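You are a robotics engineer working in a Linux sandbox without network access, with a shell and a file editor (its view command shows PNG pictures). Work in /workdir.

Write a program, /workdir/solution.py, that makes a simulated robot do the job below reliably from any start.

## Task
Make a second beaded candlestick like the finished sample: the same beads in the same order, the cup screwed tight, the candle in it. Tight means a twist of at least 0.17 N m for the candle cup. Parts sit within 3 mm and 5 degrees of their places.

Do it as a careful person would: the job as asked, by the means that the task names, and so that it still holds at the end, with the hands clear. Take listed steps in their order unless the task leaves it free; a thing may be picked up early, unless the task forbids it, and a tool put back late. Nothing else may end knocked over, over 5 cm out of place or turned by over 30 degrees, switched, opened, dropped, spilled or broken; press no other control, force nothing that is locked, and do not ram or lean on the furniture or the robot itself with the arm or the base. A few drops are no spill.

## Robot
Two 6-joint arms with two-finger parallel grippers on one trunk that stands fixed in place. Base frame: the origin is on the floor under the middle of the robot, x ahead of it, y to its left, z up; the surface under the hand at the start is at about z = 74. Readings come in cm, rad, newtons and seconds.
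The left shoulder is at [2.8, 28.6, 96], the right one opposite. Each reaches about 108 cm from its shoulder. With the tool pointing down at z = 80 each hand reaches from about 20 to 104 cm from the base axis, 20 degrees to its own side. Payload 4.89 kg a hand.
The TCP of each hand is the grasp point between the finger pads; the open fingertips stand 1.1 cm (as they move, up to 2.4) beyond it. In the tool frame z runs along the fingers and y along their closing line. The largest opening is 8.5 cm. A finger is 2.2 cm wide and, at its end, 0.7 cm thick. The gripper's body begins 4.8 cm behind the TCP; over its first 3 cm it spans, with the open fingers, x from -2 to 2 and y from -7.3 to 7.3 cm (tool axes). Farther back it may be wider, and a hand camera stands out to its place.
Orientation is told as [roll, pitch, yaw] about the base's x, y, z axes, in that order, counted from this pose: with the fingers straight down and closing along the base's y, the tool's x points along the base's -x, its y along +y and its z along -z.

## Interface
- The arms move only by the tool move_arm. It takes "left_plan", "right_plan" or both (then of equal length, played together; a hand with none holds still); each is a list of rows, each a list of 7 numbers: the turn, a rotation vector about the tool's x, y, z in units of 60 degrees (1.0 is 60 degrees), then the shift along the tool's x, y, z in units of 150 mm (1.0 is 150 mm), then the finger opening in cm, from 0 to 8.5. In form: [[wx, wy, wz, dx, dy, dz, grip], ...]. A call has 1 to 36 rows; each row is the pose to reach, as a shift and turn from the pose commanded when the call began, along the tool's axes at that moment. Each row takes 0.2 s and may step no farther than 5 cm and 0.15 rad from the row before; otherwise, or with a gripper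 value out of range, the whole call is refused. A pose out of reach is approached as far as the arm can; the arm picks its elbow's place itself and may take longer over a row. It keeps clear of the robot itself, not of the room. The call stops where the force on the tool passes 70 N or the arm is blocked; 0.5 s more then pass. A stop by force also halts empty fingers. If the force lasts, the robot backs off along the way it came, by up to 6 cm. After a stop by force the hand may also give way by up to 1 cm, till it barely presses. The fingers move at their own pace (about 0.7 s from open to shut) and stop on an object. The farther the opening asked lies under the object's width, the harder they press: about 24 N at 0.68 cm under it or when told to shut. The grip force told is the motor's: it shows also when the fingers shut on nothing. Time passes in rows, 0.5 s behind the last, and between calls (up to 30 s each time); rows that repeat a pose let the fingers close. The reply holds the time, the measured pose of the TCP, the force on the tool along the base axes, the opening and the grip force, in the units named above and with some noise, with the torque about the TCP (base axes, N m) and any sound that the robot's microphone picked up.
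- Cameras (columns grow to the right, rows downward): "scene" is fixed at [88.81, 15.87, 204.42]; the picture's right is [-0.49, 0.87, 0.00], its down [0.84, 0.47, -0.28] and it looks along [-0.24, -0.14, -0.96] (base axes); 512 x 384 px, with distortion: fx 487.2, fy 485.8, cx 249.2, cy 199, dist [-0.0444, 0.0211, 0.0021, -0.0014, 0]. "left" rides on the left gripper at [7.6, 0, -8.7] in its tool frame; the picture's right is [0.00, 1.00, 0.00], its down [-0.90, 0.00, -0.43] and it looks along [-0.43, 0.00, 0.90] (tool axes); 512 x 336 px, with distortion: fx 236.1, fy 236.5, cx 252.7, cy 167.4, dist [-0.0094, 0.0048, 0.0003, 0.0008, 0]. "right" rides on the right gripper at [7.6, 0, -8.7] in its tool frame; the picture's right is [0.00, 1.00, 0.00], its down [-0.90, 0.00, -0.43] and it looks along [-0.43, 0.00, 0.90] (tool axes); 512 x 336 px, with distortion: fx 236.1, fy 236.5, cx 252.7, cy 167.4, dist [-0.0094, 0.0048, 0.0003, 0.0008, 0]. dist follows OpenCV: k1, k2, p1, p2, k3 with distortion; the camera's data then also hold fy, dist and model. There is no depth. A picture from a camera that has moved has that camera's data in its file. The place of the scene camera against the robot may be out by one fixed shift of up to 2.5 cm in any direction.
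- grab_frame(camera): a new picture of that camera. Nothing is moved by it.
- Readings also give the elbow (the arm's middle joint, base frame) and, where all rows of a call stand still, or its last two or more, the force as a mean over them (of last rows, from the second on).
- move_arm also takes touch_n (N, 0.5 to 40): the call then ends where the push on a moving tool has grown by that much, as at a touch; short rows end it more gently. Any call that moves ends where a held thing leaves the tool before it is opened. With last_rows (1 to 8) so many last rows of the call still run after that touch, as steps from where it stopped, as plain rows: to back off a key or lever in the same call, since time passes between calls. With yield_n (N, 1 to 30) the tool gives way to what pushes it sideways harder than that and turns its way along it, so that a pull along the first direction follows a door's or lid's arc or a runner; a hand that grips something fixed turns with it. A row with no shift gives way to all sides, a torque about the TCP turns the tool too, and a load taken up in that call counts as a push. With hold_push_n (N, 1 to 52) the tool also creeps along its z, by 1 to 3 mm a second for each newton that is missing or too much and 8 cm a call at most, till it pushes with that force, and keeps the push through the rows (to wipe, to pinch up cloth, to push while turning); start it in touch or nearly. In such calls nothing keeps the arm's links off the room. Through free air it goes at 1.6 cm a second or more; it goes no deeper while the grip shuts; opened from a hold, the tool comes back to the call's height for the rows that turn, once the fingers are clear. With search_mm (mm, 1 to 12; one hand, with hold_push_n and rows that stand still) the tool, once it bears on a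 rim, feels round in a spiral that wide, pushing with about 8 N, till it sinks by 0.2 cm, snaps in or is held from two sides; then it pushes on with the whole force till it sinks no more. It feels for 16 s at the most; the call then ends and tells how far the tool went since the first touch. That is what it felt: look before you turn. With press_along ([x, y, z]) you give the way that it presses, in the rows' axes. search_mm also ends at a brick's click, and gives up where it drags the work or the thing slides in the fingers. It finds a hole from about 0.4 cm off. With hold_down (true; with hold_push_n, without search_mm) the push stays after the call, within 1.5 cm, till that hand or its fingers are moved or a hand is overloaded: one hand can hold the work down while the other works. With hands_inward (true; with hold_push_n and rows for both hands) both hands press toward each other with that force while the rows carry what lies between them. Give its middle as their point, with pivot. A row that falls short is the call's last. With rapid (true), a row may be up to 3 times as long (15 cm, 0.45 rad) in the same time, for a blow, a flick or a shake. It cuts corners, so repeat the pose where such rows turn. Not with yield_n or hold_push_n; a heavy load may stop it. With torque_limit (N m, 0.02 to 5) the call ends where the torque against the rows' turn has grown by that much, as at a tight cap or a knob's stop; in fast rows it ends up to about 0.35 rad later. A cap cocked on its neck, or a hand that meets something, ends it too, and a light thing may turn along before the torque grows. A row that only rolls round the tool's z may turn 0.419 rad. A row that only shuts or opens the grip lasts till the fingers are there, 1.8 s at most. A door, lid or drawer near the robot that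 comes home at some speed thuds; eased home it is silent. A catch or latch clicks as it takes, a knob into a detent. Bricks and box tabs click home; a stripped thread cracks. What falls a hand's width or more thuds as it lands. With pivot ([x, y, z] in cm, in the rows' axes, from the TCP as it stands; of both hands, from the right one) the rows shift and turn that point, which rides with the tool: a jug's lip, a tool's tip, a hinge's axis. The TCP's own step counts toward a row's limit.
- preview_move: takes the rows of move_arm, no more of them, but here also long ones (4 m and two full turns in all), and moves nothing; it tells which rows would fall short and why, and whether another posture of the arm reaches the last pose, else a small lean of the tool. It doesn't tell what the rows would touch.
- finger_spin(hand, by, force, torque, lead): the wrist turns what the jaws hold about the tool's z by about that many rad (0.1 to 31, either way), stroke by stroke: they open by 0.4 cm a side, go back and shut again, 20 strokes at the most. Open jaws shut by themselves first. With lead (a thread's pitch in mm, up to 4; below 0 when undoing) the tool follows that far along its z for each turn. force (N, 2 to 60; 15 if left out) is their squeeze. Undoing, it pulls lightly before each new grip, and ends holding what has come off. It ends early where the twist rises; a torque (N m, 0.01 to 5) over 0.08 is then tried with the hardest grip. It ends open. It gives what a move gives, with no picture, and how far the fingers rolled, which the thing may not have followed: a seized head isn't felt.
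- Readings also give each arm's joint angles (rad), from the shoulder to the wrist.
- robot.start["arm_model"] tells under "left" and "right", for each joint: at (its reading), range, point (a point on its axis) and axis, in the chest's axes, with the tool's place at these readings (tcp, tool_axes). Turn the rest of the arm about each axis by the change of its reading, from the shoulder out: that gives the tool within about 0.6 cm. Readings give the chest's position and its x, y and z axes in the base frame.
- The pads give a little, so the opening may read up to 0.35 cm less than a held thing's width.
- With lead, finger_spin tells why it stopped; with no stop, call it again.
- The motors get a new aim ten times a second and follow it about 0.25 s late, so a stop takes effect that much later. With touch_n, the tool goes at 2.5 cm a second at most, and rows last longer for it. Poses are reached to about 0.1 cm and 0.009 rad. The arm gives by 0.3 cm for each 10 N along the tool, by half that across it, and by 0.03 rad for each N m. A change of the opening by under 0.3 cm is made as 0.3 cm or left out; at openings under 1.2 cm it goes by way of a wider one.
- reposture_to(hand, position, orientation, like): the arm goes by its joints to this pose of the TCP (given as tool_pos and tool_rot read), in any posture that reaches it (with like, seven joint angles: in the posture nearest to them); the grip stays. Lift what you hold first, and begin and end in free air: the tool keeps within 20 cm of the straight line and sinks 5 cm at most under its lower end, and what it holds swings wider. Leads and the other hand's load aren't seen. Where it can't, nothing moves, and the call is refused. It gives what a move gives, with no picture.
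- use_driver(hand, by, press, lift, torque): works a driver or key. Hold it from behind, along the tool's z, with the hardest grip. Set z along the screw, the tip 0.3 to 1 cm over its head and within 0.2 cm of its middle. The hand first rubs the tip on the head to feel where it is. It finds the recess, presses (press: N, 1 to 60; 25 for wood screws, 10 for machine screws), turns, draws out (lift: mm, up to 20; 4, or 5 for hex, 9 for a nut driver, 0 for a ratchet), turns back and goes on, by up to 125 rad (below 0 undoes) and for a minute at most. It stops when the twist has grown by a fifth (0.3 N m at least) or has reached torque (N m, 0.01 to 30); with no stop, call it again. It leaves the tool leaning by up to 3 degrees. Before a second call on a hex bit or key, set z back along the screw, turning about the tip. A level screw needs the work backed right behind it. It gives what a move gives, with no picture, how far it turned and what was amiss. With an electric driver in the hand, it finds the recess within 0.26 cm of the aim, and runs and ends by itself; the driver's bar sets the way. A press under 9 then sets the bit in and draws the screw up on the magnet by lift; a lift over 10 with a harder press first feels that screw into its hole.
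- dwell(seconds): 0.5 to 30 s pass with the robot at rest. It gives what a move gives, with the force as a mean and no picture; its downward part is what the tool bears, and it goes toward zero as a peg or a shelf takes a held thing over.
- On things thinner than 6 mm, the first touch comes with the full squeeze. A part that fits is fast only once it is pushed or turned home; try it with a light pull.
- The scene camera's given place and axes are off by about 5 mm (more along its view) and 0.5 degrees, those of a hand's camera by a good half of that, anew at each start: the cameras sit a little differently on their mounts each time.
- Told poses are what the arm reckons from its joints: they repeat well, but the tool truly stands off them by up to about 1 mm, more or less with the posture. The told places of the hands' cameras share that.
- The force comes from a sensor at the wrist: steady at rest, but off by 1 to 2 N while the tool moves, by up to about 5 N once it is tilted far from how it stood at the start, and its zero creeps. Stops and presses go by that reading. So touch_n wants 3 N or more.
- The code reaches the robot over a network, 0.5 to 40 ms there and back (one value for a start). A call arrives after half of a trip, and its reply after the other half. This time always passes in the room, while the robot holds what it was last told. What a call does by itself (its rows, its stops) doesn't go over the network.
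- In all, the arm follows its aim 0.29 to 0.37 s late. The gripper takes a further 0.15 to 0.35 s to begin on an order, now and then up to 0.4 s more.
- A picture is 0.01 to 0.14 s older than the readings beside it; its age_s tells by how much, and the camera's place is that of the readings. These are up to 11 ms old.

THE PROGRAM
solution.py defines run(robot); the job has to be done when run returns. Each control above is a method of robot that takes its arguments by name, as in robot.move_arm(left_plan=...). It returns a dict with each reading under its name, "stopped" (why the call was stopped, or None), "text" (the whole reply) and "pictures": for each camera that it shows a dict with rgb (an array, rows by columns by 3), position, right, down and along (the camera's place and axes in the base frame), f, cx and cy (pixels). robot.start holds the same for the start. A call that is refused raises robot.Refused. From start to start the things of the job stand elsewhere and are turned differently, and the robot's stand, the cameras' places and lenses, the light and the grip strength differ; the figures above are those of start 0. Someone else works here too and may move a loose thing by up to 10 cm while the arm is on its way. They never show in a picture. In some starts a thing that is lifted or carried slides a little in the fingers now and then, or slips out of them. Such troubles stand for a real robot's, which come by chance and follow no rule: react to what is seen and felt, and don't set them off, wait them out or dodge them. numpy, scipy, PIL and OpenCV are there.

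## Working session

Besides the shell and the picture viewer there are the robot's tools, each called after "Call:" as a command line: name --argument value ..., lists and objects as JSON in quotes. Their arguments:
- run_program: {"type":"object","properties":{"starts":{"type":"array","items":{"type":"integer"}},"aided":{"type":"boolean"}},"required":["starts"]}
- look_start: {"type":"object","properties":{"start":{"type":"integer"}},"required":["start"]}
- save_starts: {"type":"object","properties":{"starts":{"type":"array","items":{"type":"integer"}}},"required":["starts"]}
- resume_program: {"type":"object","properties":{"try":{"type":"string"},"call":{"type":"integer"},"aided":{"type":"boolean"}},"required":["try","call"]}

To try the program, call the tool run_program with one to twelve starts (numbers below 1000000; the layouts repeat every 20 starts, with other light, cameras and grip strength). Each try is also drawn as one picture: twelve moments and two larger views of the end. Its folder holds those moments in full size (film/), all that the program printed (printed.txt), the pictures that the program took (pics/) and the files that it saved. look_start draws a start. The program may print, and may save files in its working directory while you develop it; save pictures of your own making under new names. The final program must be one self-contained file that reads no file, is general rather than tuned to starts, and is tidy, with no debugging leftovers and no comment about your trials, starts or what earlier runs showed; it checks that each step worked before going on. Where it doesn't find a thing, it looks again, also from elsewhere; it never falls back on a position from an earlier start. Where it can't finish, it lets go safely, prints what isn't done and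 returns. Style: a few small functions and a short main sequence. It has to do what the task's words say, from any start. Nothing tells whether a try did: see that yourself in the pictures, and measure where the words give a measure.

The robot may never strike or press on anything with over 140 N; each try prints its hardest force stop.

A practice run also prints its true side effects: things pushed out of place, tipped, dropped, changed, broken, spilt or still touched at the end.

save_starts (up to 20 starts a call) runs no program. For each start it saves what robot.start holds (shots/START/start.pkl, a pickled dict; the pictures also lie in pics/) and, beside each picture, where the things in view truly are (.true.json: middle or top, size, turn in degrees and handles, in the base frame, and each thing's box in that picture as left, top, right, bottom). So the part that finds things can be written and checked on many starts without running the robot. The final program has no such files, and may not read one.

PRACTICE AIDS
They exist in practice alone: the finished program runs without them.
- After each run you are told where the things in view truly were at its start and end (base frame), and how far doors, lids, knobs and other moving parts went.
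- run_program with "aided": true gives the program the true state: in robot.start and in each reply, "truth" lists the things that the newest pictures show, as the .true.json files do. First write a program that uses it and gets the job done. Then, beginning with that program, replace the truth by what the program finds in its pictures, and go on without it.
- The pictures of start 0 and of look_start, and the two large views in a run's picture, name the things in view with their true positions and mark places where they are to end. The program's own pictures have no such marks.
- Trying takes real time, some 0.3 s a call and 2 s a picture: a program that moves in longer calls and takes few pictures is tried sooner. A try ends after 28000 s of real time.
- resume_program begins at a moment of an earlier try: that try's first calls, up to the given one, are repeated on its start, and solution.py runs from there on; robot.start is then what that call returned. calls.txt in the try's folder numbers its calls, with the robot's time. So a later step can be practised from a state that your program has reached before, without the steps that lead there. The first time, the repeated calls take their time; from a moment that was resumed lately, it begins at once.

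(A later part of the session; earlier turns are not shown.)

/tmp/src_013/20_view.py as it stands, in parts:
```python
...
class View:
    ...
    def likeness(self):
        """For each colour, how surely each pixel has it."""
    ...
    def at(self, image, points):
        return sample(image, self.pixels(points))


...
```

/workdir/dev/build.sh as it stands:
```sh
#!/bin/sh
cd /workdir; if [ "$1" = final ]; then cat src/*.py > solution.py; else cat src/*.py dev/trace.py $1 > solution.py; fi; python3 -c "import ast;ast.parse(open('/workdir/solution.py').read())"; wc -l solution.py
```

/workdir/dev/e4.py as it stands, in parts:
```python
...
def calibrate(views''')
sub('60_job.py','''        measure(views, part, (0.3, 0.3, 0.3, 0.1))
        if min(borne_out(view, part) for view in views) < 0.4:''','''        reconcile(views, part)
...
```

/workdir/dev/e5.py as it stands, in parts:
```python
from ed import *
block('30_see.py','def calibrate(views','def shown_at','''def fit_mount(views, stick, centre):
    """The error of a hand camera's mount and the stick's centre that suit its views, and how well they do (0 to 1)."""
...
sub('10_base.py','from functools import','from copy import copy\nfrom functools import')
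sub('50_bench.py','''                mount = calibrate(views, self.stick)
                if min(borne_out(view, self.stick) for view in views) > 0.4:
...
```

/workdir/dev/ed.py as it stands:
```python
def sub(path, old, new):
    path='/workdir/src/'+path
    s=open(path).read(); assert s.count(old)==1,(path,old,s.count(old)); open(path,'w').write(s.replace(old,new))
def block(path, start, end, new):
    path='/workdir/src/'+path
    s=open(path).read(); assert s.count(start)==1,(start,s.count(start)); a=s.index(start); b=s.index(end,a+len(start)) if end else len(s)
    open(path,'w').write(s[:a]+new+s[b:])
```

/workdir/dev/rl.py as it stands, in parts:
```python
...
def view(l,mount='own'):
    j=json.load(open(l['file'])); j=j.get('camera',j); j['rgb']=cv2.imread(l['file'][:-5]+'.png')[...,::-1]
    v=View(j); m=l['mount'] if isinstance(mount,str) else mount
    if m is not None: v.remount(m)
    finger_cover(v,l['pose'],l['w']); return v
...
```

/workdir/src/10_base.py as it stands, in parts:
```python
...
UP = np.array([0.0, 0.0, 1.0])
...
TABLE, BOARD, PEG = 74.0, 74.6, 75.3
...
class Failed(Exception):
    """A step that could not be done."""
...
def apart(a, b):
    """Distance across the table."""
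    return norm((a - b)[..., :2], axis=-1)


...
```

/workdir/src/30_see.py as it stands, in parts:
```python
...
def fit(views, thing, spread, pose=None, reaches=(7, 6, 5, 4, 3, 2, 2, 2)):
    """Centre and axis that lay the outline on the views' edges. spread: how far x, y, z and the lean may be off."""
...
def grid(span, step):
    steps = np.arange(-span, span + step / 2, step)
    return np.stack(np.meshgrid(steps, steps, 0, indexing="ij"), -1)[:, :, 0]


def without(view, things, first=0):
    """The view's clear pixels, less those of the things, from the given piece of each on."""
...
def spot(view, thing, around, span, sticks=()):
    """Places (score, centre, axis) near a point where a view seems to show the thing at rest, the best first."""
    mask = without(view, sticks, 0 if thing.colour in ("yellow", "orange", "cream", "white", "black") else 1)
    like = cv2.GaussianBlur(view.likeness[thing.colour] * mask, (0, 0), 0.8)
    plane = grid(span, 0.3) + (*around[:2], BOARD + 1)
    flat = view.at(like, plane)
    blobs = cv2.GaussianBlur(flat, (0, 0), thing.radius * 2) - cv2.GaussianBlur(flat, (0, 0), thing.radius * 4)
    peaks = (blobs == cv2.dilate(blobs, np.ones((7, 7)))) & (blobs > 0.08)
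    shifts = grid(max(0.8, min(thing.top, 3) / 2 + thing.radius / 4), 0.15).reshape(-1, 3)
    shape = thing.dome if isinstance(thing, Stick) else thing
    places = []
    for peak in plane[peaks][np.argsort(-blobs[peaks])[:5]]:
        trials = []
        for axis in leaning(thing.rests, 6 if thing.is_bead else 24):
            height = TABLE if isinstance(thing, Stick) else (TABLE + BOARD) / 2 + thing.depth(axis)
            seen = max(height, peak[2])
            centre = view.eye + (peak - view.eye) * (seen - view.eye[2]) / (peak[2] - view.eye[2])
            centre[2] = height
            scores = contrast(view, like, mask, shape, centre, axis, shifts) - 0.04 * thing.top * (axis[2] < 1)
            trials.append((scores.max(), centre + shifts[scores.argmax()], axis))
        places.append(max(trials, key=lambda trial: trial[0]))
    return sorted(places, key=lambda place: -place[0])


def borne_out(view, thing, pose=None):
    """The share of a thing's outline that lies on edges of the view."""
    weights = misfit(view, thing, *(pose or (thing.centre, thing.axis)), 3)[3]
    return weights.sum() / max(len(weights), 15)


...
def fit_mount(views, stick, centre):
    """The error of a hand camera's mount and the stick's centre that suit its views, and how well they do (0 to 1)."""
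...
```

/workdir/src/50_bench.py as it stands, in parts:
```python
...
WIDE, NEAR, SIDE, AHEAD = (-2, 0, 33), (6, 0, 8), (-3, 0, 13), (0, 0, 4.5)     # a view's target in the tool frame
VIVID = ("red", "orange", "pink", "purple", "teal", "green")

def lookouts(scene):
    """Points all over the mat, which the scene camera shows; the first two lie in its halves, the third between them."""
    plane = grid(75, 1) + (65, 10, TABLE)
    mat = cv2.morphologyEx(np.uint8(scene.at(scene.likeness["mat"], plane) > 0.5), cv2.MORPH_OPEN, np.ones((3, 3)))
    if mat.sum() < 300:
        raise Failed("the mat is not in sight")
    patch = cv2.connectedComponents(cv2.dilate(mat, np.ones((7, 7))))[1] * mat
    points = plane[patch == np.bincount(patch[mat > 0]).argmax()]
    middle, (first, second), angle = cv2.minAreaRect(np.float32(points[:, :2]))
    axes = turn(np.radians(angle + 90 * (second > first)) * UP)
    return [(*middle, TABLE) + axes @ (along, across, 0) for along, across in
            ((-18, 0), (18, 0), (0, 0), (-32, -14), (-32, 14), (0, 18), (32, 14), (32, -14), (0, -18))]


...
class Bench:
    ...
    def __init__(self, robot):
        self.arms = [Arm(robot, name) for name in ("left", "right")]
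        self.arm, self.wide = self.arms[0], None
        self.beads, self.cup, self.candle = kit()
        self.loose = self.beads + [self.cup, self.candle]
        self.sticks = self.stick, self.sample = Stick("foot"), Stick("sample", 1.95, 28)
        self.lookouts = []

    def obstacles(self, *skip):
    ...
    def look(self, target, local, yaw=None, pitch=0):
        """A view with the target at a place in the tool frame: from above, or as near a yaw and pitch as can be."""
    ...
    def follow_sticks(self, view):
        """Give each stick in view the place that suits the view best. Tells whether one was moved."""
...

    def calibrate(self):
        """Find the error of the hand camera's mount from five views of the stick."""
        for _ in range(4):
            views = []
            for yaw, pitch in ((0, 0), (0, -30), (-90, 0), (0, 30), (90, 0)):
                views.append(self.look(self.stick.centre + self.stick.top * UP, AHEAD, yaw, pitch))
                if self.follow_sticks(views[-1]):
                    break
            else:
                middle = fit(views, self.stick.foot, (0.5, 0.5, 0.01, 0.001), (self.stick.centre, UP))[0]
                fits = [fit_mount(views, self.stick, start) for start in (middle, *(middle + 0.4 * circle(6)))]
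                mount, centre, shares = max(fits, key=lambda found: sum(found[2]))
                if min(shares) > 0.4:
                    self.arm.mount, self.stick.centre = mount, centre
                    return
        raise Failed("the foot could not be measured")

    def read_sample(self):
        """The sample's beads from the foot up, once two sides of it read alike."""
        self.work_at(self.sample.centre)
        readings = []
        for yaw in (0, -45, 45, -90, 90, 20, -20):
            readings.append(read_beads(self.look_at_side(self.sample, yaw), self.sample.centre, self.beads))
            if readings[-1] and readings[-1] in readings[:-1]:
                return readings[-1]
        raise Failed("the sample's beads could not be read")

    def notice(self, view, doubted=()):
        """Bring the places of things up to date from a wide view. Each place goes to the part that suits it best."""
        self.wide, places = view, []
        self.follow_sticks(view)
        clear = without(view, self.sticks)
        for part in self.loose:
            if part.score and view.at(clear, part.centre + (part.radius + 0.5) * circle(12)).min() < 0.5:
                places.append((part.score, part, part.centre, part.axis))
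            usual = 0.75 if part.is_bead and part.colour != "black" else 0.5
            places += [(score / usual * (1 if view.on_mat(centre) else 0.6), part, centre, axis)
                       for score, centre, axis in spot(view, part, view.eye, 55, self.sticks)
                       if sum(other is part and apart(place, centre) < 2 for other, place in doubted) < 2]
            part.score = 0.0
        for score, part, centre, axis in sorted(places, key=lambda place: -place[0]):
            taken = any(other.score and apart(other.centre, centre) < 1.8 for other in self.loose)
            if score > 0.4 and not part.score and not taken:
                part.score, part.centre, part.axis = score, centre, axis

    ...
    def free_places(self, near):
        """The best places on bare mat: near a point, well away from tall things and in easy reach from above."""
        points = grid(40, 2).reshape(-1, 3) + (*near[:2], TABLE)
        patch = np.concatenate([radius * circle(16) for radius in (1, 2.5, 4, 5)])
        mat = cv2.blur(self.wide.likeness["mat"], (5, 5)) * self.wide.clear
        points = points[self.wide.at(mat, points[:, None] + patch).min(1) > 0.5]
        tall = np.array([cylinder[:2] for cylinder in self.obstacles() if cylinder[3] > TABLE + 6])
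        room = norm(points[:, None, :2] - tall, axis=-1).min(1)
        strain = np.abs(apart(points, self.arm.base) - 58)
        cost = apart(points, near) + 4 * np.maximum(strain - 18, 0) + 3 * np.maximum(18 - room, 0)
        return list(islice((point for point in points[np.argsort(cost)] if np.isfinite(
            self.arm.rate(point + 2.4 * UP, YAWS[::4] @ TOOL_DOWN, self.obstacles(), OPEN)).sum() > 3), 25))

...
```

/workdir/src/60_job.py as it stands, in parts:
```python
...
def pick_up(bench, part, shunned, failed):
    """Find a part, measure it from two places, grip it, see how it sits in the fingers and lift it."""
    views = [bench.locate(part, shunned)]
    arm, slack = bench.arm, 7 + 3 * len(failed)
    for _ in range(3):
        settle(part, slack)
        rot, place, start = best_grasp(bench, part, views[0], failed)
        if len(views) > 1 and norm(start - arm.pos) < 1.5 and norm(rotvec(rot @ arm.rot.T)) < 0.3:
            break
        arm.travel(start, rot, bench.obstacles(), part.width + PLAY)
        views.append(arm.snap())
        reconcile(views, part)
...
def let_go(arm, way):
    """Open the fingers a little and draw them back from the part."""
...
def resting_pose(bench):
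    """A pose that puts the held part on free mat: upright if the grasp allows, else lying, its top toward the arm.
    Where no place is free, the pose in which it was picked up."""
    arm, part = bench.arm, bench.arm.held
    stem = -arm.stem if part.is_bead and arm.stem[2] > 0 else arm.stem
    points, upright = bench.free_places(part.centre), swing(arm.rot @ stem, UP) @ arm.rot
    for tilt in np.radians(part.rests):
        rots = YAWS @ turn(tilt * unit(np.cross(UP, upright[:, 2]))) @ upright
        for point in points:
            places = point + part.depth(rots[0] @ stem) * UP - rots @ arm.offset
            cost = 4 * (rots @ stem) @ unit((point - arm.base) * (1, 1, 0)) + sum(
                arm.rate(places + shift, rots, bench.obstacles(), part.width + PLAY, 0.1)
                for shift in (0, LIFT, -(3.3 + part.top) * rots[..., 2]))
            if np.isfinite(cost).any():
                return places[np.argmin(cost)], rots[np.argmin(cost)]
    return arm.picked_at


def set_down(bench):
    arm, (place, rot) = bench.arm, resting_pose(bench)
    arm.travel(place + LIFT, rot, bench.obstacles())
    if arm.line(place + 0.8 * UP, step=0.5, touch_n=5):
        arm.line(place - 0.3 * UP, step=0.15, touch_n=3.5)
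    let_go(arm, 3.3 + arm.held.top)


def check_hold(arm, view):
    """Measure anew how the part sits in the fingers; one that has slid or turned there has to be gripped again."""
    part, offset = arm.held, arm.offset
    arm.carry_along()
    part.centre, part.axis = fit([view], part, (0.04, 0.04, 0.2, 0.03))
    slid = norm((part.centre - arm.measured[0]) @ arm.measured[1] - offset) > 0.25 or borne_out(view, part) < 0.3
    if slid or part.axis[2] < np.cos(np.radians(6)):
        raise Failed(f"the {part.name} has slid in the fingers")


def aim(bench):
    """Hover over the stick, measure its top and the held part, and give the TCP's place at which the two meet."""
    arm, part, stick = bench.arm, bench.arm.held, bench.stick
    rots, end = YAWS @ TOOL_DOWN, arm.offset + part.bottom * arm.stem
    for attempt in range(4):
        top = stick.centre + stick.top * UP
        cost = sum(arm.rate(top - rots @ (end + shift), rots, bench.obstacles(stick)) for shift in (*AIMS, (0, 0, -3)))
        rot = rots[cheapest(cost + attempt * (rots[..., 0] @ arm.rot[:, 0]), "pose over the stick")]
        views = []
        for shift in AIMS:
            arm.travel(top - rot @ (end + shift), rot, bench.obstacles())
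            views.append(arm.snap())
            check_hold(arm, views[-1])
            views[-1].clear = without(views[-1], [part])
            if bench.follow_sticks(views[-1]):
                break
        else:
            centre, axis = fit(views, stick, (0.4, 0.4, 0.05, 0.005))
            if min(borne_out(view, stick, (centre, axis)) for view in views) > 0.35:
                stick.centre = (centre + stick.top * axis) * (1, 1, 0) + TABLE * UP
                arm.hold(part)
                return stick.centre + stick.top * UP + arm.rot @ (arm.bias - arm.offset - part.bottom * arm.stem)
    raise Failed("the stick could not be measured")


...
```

```bash
cd /workdir/dev && cat > e6.py <<'EOF'
from ed import *
block('50_bench.py','    def calibrate(self)','    def read_sample','''    def calibrate(self):
        """Find the error of the hand camera's mount from five views of the stick."""
        for _ in range(4):
            views, centres = [], []
            for yaw, pitch in ((0, 0), (0, -30), (-90, 0), (0, 30), (90, 0)):
                views.append(self.look(self.stick.centre + self.stick.top * UP, AHEAD, yaw, pitch))
                if self.follow_sticks(views[-1]):
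                    break
                centres.append(self.stick.centre)
            else:
                fits = [fit_mount(views, self.stick, centre) for centre in (*centres, np.mean(centres, 0))]
                mount, centre, shares = max(fits, key=lambda found: sum(found[2]))
                if min(shares) > 0.4:
                    self.arm.mount, self.stick.centre = mount, centre
                    return
        raise Failed("the foot could not be measured")

''')
sub('50_bench.py','''        self.lookouts = []
''','''        self.lookouts, self.bare = [], np.zeros(PLANE.shape[:2], np.uint8)      # bare: where the mat was last seen bare
''')
sub('50_bench.py','''VIVID = (''','''PLANE = grid(75, 1) + (65, 10, TABLE)
VIVID = (''')
sub('50_bench.py','''    plane = grid(75, 1) + (65, 10, TABLE)
    mat = cv2.morphologyEx(np.uint8(scene.at(scene.likeness["mat"], plane)''','''    mat = cv2.morphologyEx(np.uint8(scene.at(scene.likeness["mat"], PLANE)''')
sub('50_bench.py','points = plane[patch ==','points = PLANE[patch ==')
sub('50_bench.py','''        clear = without(view, self.sticks)
''','''        clear = without(view, self.sticks)
        shown = (view.at(clear, PLANE) > 0.9) & (apart(PLANE, view.eye) < 45)
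        self.bare[shown] = view.at(view.likeness["mat"], PLANE)[shown] > 0.5
''')
block('50_bench.py','        points = grid(40, 2)','        tall = ','''        points = PLANE[::2, ::2][cv2.distanceTransform(self.bare, cv2.DIST_L2, 5)[::2, ::2] > 5.2]
''')
sub('30_see.py','6 if thing.is_bead else 24','6 if thing.is_bead and thing.top > thing.radius / 2 else 24')
sub('60_job.py','7 + 3 * len(failed)','min(7 + 3 * len(failed), 12)')
sub('60_job.py','''    """A pose that puts the held part on free mat: upright if the grasp allows, else lying, its top toward the arm.
    Where no place is free, the pose in which it was picked up."""
''','''    """A pose that puts the held part on free mat: upright if the grasp allows, else lying, its top toward the arm."""
''')
sub('60_job.py','''    return arm.picked_at


def set_down(bench):
    arm, (place, rot) = bench.arm, resting_pose(bench)
''','''    return None


def set_down(bench):
    """Put the held part on a free place or, failing that, back where it was picked up."""
    arm, free = bench.arm, resting_pose(bench)
    place, rot = free or arm.picked_at
''')
sub('60_job.py','''    let_go(arm, 3.3 + arm.held.top)
''','''    let_go(arm, 3.3 + arm.held.top)
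    if not free:
        raise Failed(f"no free place is in the {arm.name} arm's reach")
''')
block('60_job.py','    part.centre, part.axis = fit([view], part, (0.04','def aim(','''    turned = fit([view], part, (0.04, 0.04, 0.2, 0.08))[1][2] < np.cos(np.radians(8))
    part.centre, part.axis = fit([view], part, (0.04, 0.04, 0.2, 0.03))
    slid = norm((part.centre - arm.measured[0]) @ arm.measured[1] - offset) > 0.25 or borne_out(view, part) < 0.3
    if slid or turned:
        raise Failed(f"the {part.name} has slid in the fingers")


''')
EOF
python3 e6.py; cat moves.py; for r in 013 014 024 025; do python3 moves.py $r; done 2>&1 | cut -c1-200 | head -50
```

```text
import pickle,sys,glob,numpy as np
# things that jumped between two pictures while the hand was not at them
for d in sorted(sum((glob.glob(f'/workdir/runs/{a}*') for a in sys.argv[1:]),[])):
    L=pickle.load(open(d+'/log.pkl','rb')); last={}
    for l in L:
        for n,t in l['truth'].items():
            c=np.array(t['centre'])
            if n in last and np.linalg.norm((c-last[n][0])[:2])>1 and last[n][2]>4.5 and c[2]<90 and np.linalg.norm(l['pose'][0]-c)>4.5 and abs(c[2]-last[n][0][2])<1:
                print(d[-12:],'p',l['pic'],n,last[n][0],'->',c,'hand dist before',round(last[n][2],1),'after',round(np.linalg.norm(l['pose'][0]-last[n][0]),1))
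            last[n]=c,l['pic'],np.linalg.norm(l['pose'][0]-c)
013_start512 p 3 bare candlestick foot [73.4 -0.5 83.3] -> [80.6 -6.2 83.3] hand dist before 25.9 after 13.8
013_start513 p 34 small yellow bead [76.4 -0.4 74.9] -> [79.2 -6.5 74.9] hand dist before 10.1 after 5.8
013_start519 p 42 white barrel bead [ 37.4 -30.   75.3] -> [ 31.8 -26.9  75.3] hand dist before 10.1 after 6.2
014_start522 p 71 white disc bead [94.3 11.  74.6] -> [98.2  3.6 74.6] hand dist before 10.2 after 5.9
014_start524 p 54 purple round bead [74.5  9.3 75.2] -> [74.2 17.3 75.2] hand dist before 10.3 after 6.0
014_start525 p 4 bare candlestick foot [63.3  6.3 83.3] -> [55.8 12.2 83.3] hand dist before 23.8 after 13.7
014_start535 p 36 teal round bead [91.5  6.6 75.2] -> [96.9  6.4 75.2] hand dist before 10.3 after 6.1
014_start535 p 104 bare candlestick foot [63.  -8.8 83.3] -> [61.9 -7.2 83.3] hand dist before 16.3 after 46.8
014_start535 p 104 black disc bead [63.  -8.8 77. ] -> [61.9 -7.2 77. ] hand dist before 22.6 after 53.0
014_start535 p 104 teal round bead [63.  -8.8 78.9] -> [61.9 -7.1 78.9] hand dist before 20.7 after 51.1
014_start535 p 104 small yellow bead [62.9 -8.8 81.1] -> [62.  -7.2 81.1] hand dist before 18.5 after 49.0
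014_start535 p 104 white barrel bead [63.  -8.8 83.4] -> [61.9 -7.2 83.4] hand dist before 16.2 after 46.7
014_start535 p 104 pink disc bead [63.  -8.8 85.3] -> [61.9 -7.2 85.3] hand dist before 14.3 after 44.8
014_start535 p 104 purple round bead [63.  -8.7 87.2] -> [61.9 -7.2 87.2] hand dist before 12.4 after 42.9
014_start535 p 104 small orange bead [62.9 -8.7 89.4] -> [61.9 -7.2 89.4] hand dist before 10.2 after 40.8
024_start550 p 28 teal round bead [92.5 39.  75.2] -> [94.6 48.4 75.2] hand dist before 10.2 after 6.0
024_start553 p 31 small yellow bead [76.4 -0.4 74.9] -> [77.2 -9.4 74.9] hand dist before 10.1 after 5.9
025_start569 p 82 white disc bead [90.7 28.  74.6] -> [99.8 25.2 74.6] hand dist before 10.2 after 5.7
025_start569 p 115 small green bead [51.1 -8.6 75.5] -> [52.6 -8.2 75.5] hand dist before 9.1 after 42.8
025_start569 p 115 grey bead board [53.6 -6.  75. ] -> [54.9 -5.4 75. ] hand dist before 10.0 after 41.1
025_start574 p 62 pink disc bead [84.8 -1.2 75. ] -> [84.2 -2.4 75.9] hand dist before 5.8 after 33.4
```

```bash
cd /workdir; grep -n " p11[2-6] " runs/025_start569/notes.txt | cut -c1-200; dev/build.sh; (for n in 14 1 8 10 17 2 0 13 5 12; do echo $n; done | OMP_NUM_THREADS=1 timeout 570 xargs -P2 -I{} sh -c 'python3 dev/fake.py {} 2>&1 | tail -4 | cut -c1-200')
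```

```text
198: 776.3 c397 p112 locate ('left', 'candle [56.26, -13.52, 78.76] tilt 0.5 err [0.06, -0.12, -0.14] true tilt 0', np.float64(0.96), 0.98)
199: 776.3 c397 p112 best_grasp ('yaw -30 pitch 0 off', [0.0, 0.0, 1.9])
200: 778.6 c399 p113 measure ('candle [56.35, -13.57, 78.88] tilt 3.0 err [0.15, -0.17, -0.02] true tilt 0', [0.92, 0.83])
201: 778.6 c399 p113 best_grasp ('yaw -30 pitch 0 off', [0.0, 0.0, 1.9])
202: 787.7 c404 p114 pick_up ('candle [56.35, -13.46, 78.93] tilt 2.0 err [0.15, -0.06, -3.97] true tilt 1', 'offset', [0.1, 0.06, 1.97], 'stem', [0.03, 0.01, -1.0], 2.08)
203: 789.3 c405 p114 DROP candle 0.0 [56.38, -13.57, 84.86]
204: 795.1 c408 p114 aim FAILED the candle slipped out of the fingers
1256 solution.py
The candlestick is finished.
14 stack 10 clock 625 cpu 46 pics 88 calls 298
The candlestick is finished.
1 stack 10 clock 618 cpu 48 pics 90 calls 306
The candlestick is finished.
8 stack 10 clock 552 cpu 39 pics 79 calls 267
The candlestick is finished.
10 stack 10 clock 646 cpu 48 pics 93 calls 315
The candlestick is finished.
17 stack 10 clock 727 cpu 54 pics 104 calls 361
The candlestick is finished.
2 stack 10 clock 685 cpu 48 pics 96 calls 332
The candlestick is finished.
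0 stack 10 clock 695 cpu 49 pics 96 calls 332
The candlestick is finished.
13 stack 10 clock 662 cpu 44 pics 92 calls 316
The candlestick is finished.
5 stack 10 clock 620 cpu 42 pics 88 calls 298
The candlestick is finished.
12 stack 10 clock 659 cpu 43 pics 92 calls 316
```

```bash
cd /workdir && ls && wc -l src/*.py && cat dev/build.sh && cat src/10_base.py src/15_things.py src/20_view.py
```

```text
dev
pics
runs
shots
solution.py
src
start0
view
   63 src/10_base.py
   83 src/15_things.py
   84 src/20_view.py
  217 src/30_see.py
  256 src/40_arm.py
  202 src/50_bench.py
  289 src/60_job.py
 1194 total
#!/bin/sh
cd /workdir; if [ "$1" = final ]; then cat src/*.py > solution.py; else cat src/*.py dev/trace.py $1 > solution.py; fi; python3 -c "import ast;ast.parse(open('/workdir/solution.py').read())"; wc -l solution.py
from contextlib import suppress
from copy import copy
from functools import cached_property, lru_cache
from itertools import islice

import cv2
import numpy as np
from numpy.linalg import norm
from scipy.spatial.transform import Rotation

UP = np.array([0.0, 0.0, 1.0])
TOOL_DOWN = np.diag([-1.0, 1.0, -1.0])
OPEN = 8.5
TABLE, BOARD, PEG = 74.0, 74.6, 75.3
SETTLE = 2                      # rows at rest before a picture


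class Failed(Exception):
    """A step that could not be done."""


def cheapest(costs, what):
    if not np.isfinite(costs).any():
        raise Failed(f"no {what}")
    return np.argmin(costs)


def unit(v):
    return v / (norm(v, axis=-1, keepdims=True) + 1e-12)


def turn(rotvec):
    return Rotation.from_rotvec(rotvec).as_matrix()


def rotvec(matrix):
    return Rotation.from_matrix(matrix).as_rotvec()


def swing(a, b):
    """The least rotation that turns the direction a to b."""
    axis = np.cross(a, b)
    return turn(unit(axis) * np.arctan2(norm(axis), a @ b))


def apart(a, b):
    """Distance across the table."""
    return norm((a - b)[..., :2], axis=-1)


def dot(a, b):
    return (a * b).sum(-1)


def frame(axis):
    """A rotation whose z is the given axis."""
    x = unit(np.cross([0, 1, 0] if abs(axis[1]) < 0.9 else [1, 0, 0], axis))
    return np.stack([x, np.cross(axis, x), axis], 1)


def circle(count):
    angle = np.arange(count) * 2 * np.pi / count
    return np.stack([np.cos(angle), np.sin(angle), 0 * angle], 1)


# ---------------------------------------------------------------- things

class Thing:
    """A turned part. pieces are convex profiles of (radius, height), holes the rims of its bores."""

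    def __init__(self, name, colour, pieces, holes=(), rests=(0,), neck=None):
        self.name, self.colour, self.holes = name, colour, list(holes)
        self.pieces = [np.array(piece, float) for piece in pieces]
        profile = np.concatenate(self.pieces)
        self.radius, self.bottom, self.top = profile[:, 0].max(), profile[:, 1].min(), profile[:, 1].max()
        self.rests = rests                  # the tilts, in degrees, at which it comes to rest
        self.waist = profile[profile[:, 0] == self.radius, 1].mean()
        # Where to grip it, the better first: the width there and the level the fingertips go down to (None: the waist).
        self.holds = [neck] * bool(neck) + [(2 * self.radius, None)]
        self.width = self.holds[0][0]
        self.is_bead = name.endswith("bead")
        self.centre, self.axis, self.score = None, UP, 0.0      # score: how surely it was seen there

    def depth(self, axis):
        """How far its lowest point lies under its centre."""
        radius, height = np.concatenate(self.pieces).T
        return (radius * norm(axis[:2]) - height * axis[2]).max()

    def balls(self):
        """Balls (x, y, z, radius) that cover it."""
        spare = max(0.0, self.top - self.radius / 2)
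        return np.array([[*(self.centre + along * self.axis), self.radius] for along in np.linspace(-spare, spare, 5)])

    def cylinders(self):
        """Upright cylinders (x, y, radius, top) that cover it."""
        if self.axis[2] < 0.9:
            return [(x, y, r, z + r) for x, y, z, r in self.balls()]
        return [(*self.centre[:2], piece[:, 0].max(), self.centre[2] + piece[:, 1].max()) for piece in self.pieces]


class Stick(Thing):
    """A candlestick's foot and rod with the parts that sit on it; its centre lies on the mat."""
    DOME, TIP = 2.35, 18.53

    def __init__(self, name, stem=0.28, top=TIP):
        super().__init__(name, "yellow", [[(5.055, 0), (5.055, 1.37), (3, 2), (0.3, self.DOME)],
                                          [(stem, self.DOME), (stem, top - 0.1), (stem - 0.05, top)]])
        self.foot, self.dome = (Thing(name, "yellow", [self.pieces[0][first:]]) for first in (0, 1))
        self.parts, self.level = [], self.DOME

    def seat(self, part):
        """Height of the part's centre when it goes on next."""
        return self.level + part.seat

    def add(self, part):
        pieces = [piece + (0, self.seat(part)) for piece in part.pieces]
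        self.level += part.rise
        rod = [np.maximum(self.pieces[-1], (0, self.level))] if part.is_bead else []
        self.pieces = self.pieces[:None if self.parts and not self.parts[-1].is_bead else -1] + pieces + rod
        self.top = max(self.top, pieces[-1][:, 1].max())
        self.parts.append(part)


def bead(colour, shape):
    height, half = {"disc": (1.3, [(1.893, 0.26), (1.85, 0.42), (1.72, 0.55), (1.54, 0.6)]),
                    "round": (2.5, [(1.435, 0), (1.41, 0.3), (1.31, 0.6), (1.13, 0.9), (0.84, 1.185)]),
                    "small": (1.9, [(1.138, 0), (1.115, 0.22), (1.05, 0.44), (0.93, 0.66), (0.73, 0.885)]),
                    "barrel": (2.6, [(1.212, 0), (1.19, 0.32), (1.12, 0.63), (1.01, 0.95), (0.85, 1.26)])}[shape]
    end = half[-1][1] - 0.03
    part = Thing(f"{colour} {shape} bead", colour, [half + [(r, -z) for r, z in half]], [(0.38, end), (0.38, -end)],
                 (0, 90))
    part.seat, part.rise = height / 2, height
    return part


def kit():
    """The beads that the kit holds, its cup and its candle. seat and rise tell how each stacks."""
    beads = [bead(*kind.split()) for kind in (
        "black disc", "white disc", "pink disc", "teal round", "purple round", "red round",
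        "yellow small", "orange small", "green small", "white barrel")]
    cup = Thing("cup", "yellow", [[(0.7, -1.8), (0.75, -1.75), (0.75, -0.8)], [(0.75, -0.8), (1.9, -0.45), (1.9, -0.31)],
                                  [(1.44, -0.31), (1.44, 1.7), (1.36, 1.78)]], [(1.135, 1.74), (0.3, -1.8)],
                (0, 102, 180), (2.88, 0.0))
    candle = Thing("candle", "cream", [[(1.05, -4.35), (1.05, 3.06), (0.3, 3.65)]], (), (0, 90), (2.1, -0.5))
    cup.seat, cup.rise, candle.seat, candle.rise = 1.8, 1.65, 4.35, 8.7
    return beads, cup, candle


# ---------------------------------------------------------------- pictures

MAT_RGB = np.array([100, 133, 123], np.float32)
# red-green and green-blue tint, lightness, spread of the tints, spread of the lightness
COLOURS = {"mat": (-0.080, 0.026, -0.05, 0.014, 0.4), "beige": (0.010, 0.036, 0.3, 0.010, 0.35),
           "grey": (-0.025, -0.022, 0.05, 0.010, 0.25), "wood": (0.050, 0.055, 0.1, 0.020, 0.45),
           "black": (-0.022, -0.022, -0.75, 0.016, 0.3), "white": (-0.016, 0.000, 0.45, 0.010, 0.3),
           "cream": (-0.011, 0.039, 0.35, 0.009, 0.4), "yellow": (0.066, 0.200, -0.1, 0.040, 0.6),
           "orange": (0.180, 0.130, -0.1, 0.036, 0.5), "red": (0.290, -0.018, -0.3, 0.050, 0.5),
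           "pink": (0.115, -0.068, 0.2, 0.026, 0.45), "purple": (0.078, -0.215, -0.15, 0.045, 0.5),
           "teal": (-0.245, -0.017, -0.15, 0.040, 0.5), "green": (-0.205, 0.125, -0.25, 0.040, 0.5)}


def mat_colour(rgb):
    """The mat's colour in a picture: the commonest of its greenish tints."""
    small = cv2.resize(rgb, None, fx=0.25, fy=0.25, interpolation=cv2.INTER_AREA).reshape(-1, 3)
    tone = np.log((small + 2) / MAT_RGB)
    tint = tone[:, [0, 2]] - tone[:, 1:2]
    weight = np.exp(-20 * np.maximum(tint.sum(1), 0)) * (tone[:, 1] > -0.8)
    count = np.histogram2d(*tint.T, bins=40, range=[(-0.4, 0.4)] * 2, weights=weight)[0]
    peak = np.array(np.unravel_index(cv2.GaussianBlur(count, (0, 0), 1).argmax(), count.shape)) * 0.02 - 0.39
    near = (norm(tint - peak, axis=1) < 0.04) & (weight > 0)
    return np.median(small[near], 0) if near.mean() > 0.02 and abs(peak.sum()) < 0.2 else MAT_RGB


class View:
    """A picture, balanced on the mat, and its camera, whose right, down and along are the columns of axes."""

    def __init__(self, picture):
        rgb = np.asarray(picture["rgb"], np.float32)
        self.rgb = cv2.GaussianBlur(rgb * (MAT_RGB / mat_colour(rgb)), (0, 0), 0.5)
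        self.eye = np.array(picture["position"], float)
        self.axes = np.array([picture["right"], picture["down"], picture["along"]], float).T
        self.focal = np.array([picture["f"], picture.get("fy", picture["f"])])
        self.middle = np.array([picture["cx"], picture["cy"]])
        self.dist = np.array(picture.get("dist", np.zeros(5)), float)
        self.clear = np.pad(np.ones(np.subtract(rgb.shape[:2], 6), np.float32), 3)

    def remount(self, change):
        """Shift and turn the camera along its own axes."""
        self.eye, self.axes = self.eye + self.axes @ change[:3], self.axes @ turn(change[3:])

    def pixels(self, points):
        local = (points - self.eye) @ self.axes
        x, y = np.moveaxis(local[..., :2] / np.maximum(local[..., 2:], 0.5), -1, 0)
        k1, k2, p1, p2, k3 = self.dist
        r = np.minimum(x * x + y * y, 2.5)
        gain = 1 + r * (k1 + r * (k2 + r * k3)) + 2 * (p1 * y + p2 * x)
        return np.stack([x * gain + p2 * r, y * gain + p1 * r], -1) * self.focal + self.middle

    def cover(self, mask, points):
        """Blank the convex hull of the points in a mask."""
        hull = cv2.convexHull(self.pixels(points).round().astype(np.int32))
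        cv2.polylines(cv2.fillConvexPoly(mask, hull, 0), [hull], True, 0, 3)

    @cached_property
    def likeness(self):
        """For each colour, how surely each pixel has it."""
        red, green, blue = cv2.split(self.rgb)
        total = red + green + blue + 30
        a, b, light = (red - green) / total, (green - blue) / total, np.log(total / 386)
        odds = {name: (1 + (((a - a0) ** 2 + (b - b0) ** 2) / tint ** 2 + ((light - light0) / shade) ** 2) / 8) ** -5
                / (tint * shade) for name, (a0, b0, light0, tint, shade) in COLOURS.items()}
        total = sum(odds.values())
        return {name: odd / total for name, odd in odds.items()}

    @cached_property
    def mat_outline(self):
        mat = cv2.morphologyEx(np.uint8(self.likeness["mat"] > 0.9), cv2.MORPH_OPEN, np.ones((9, 9)))
        return cv2.convexHull(cv2.findNonZero(mat)) if mat.any() else np.zeros((1, 1, 2), np.int32)

    def on_mat(self, point):
        return cv2.pointPolygonTest(self.mat_outline, self.pixels(point).tolist(), True) > -8

    def at(self, image, points):
        return sample(image, self.pixels(points))


def sample(image, pixels):
    """Values of an image between its pixels; zero outside."""
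    rows = np.ascontiguousarray(pixels, np.float32).reshape(-1, pixels.shape[-2], 2)
    return cv2.remap(image, rows, None, cv2.INTER_LINEAR).reshape(pixels.shape[:-1] + image.shape[2:])
```

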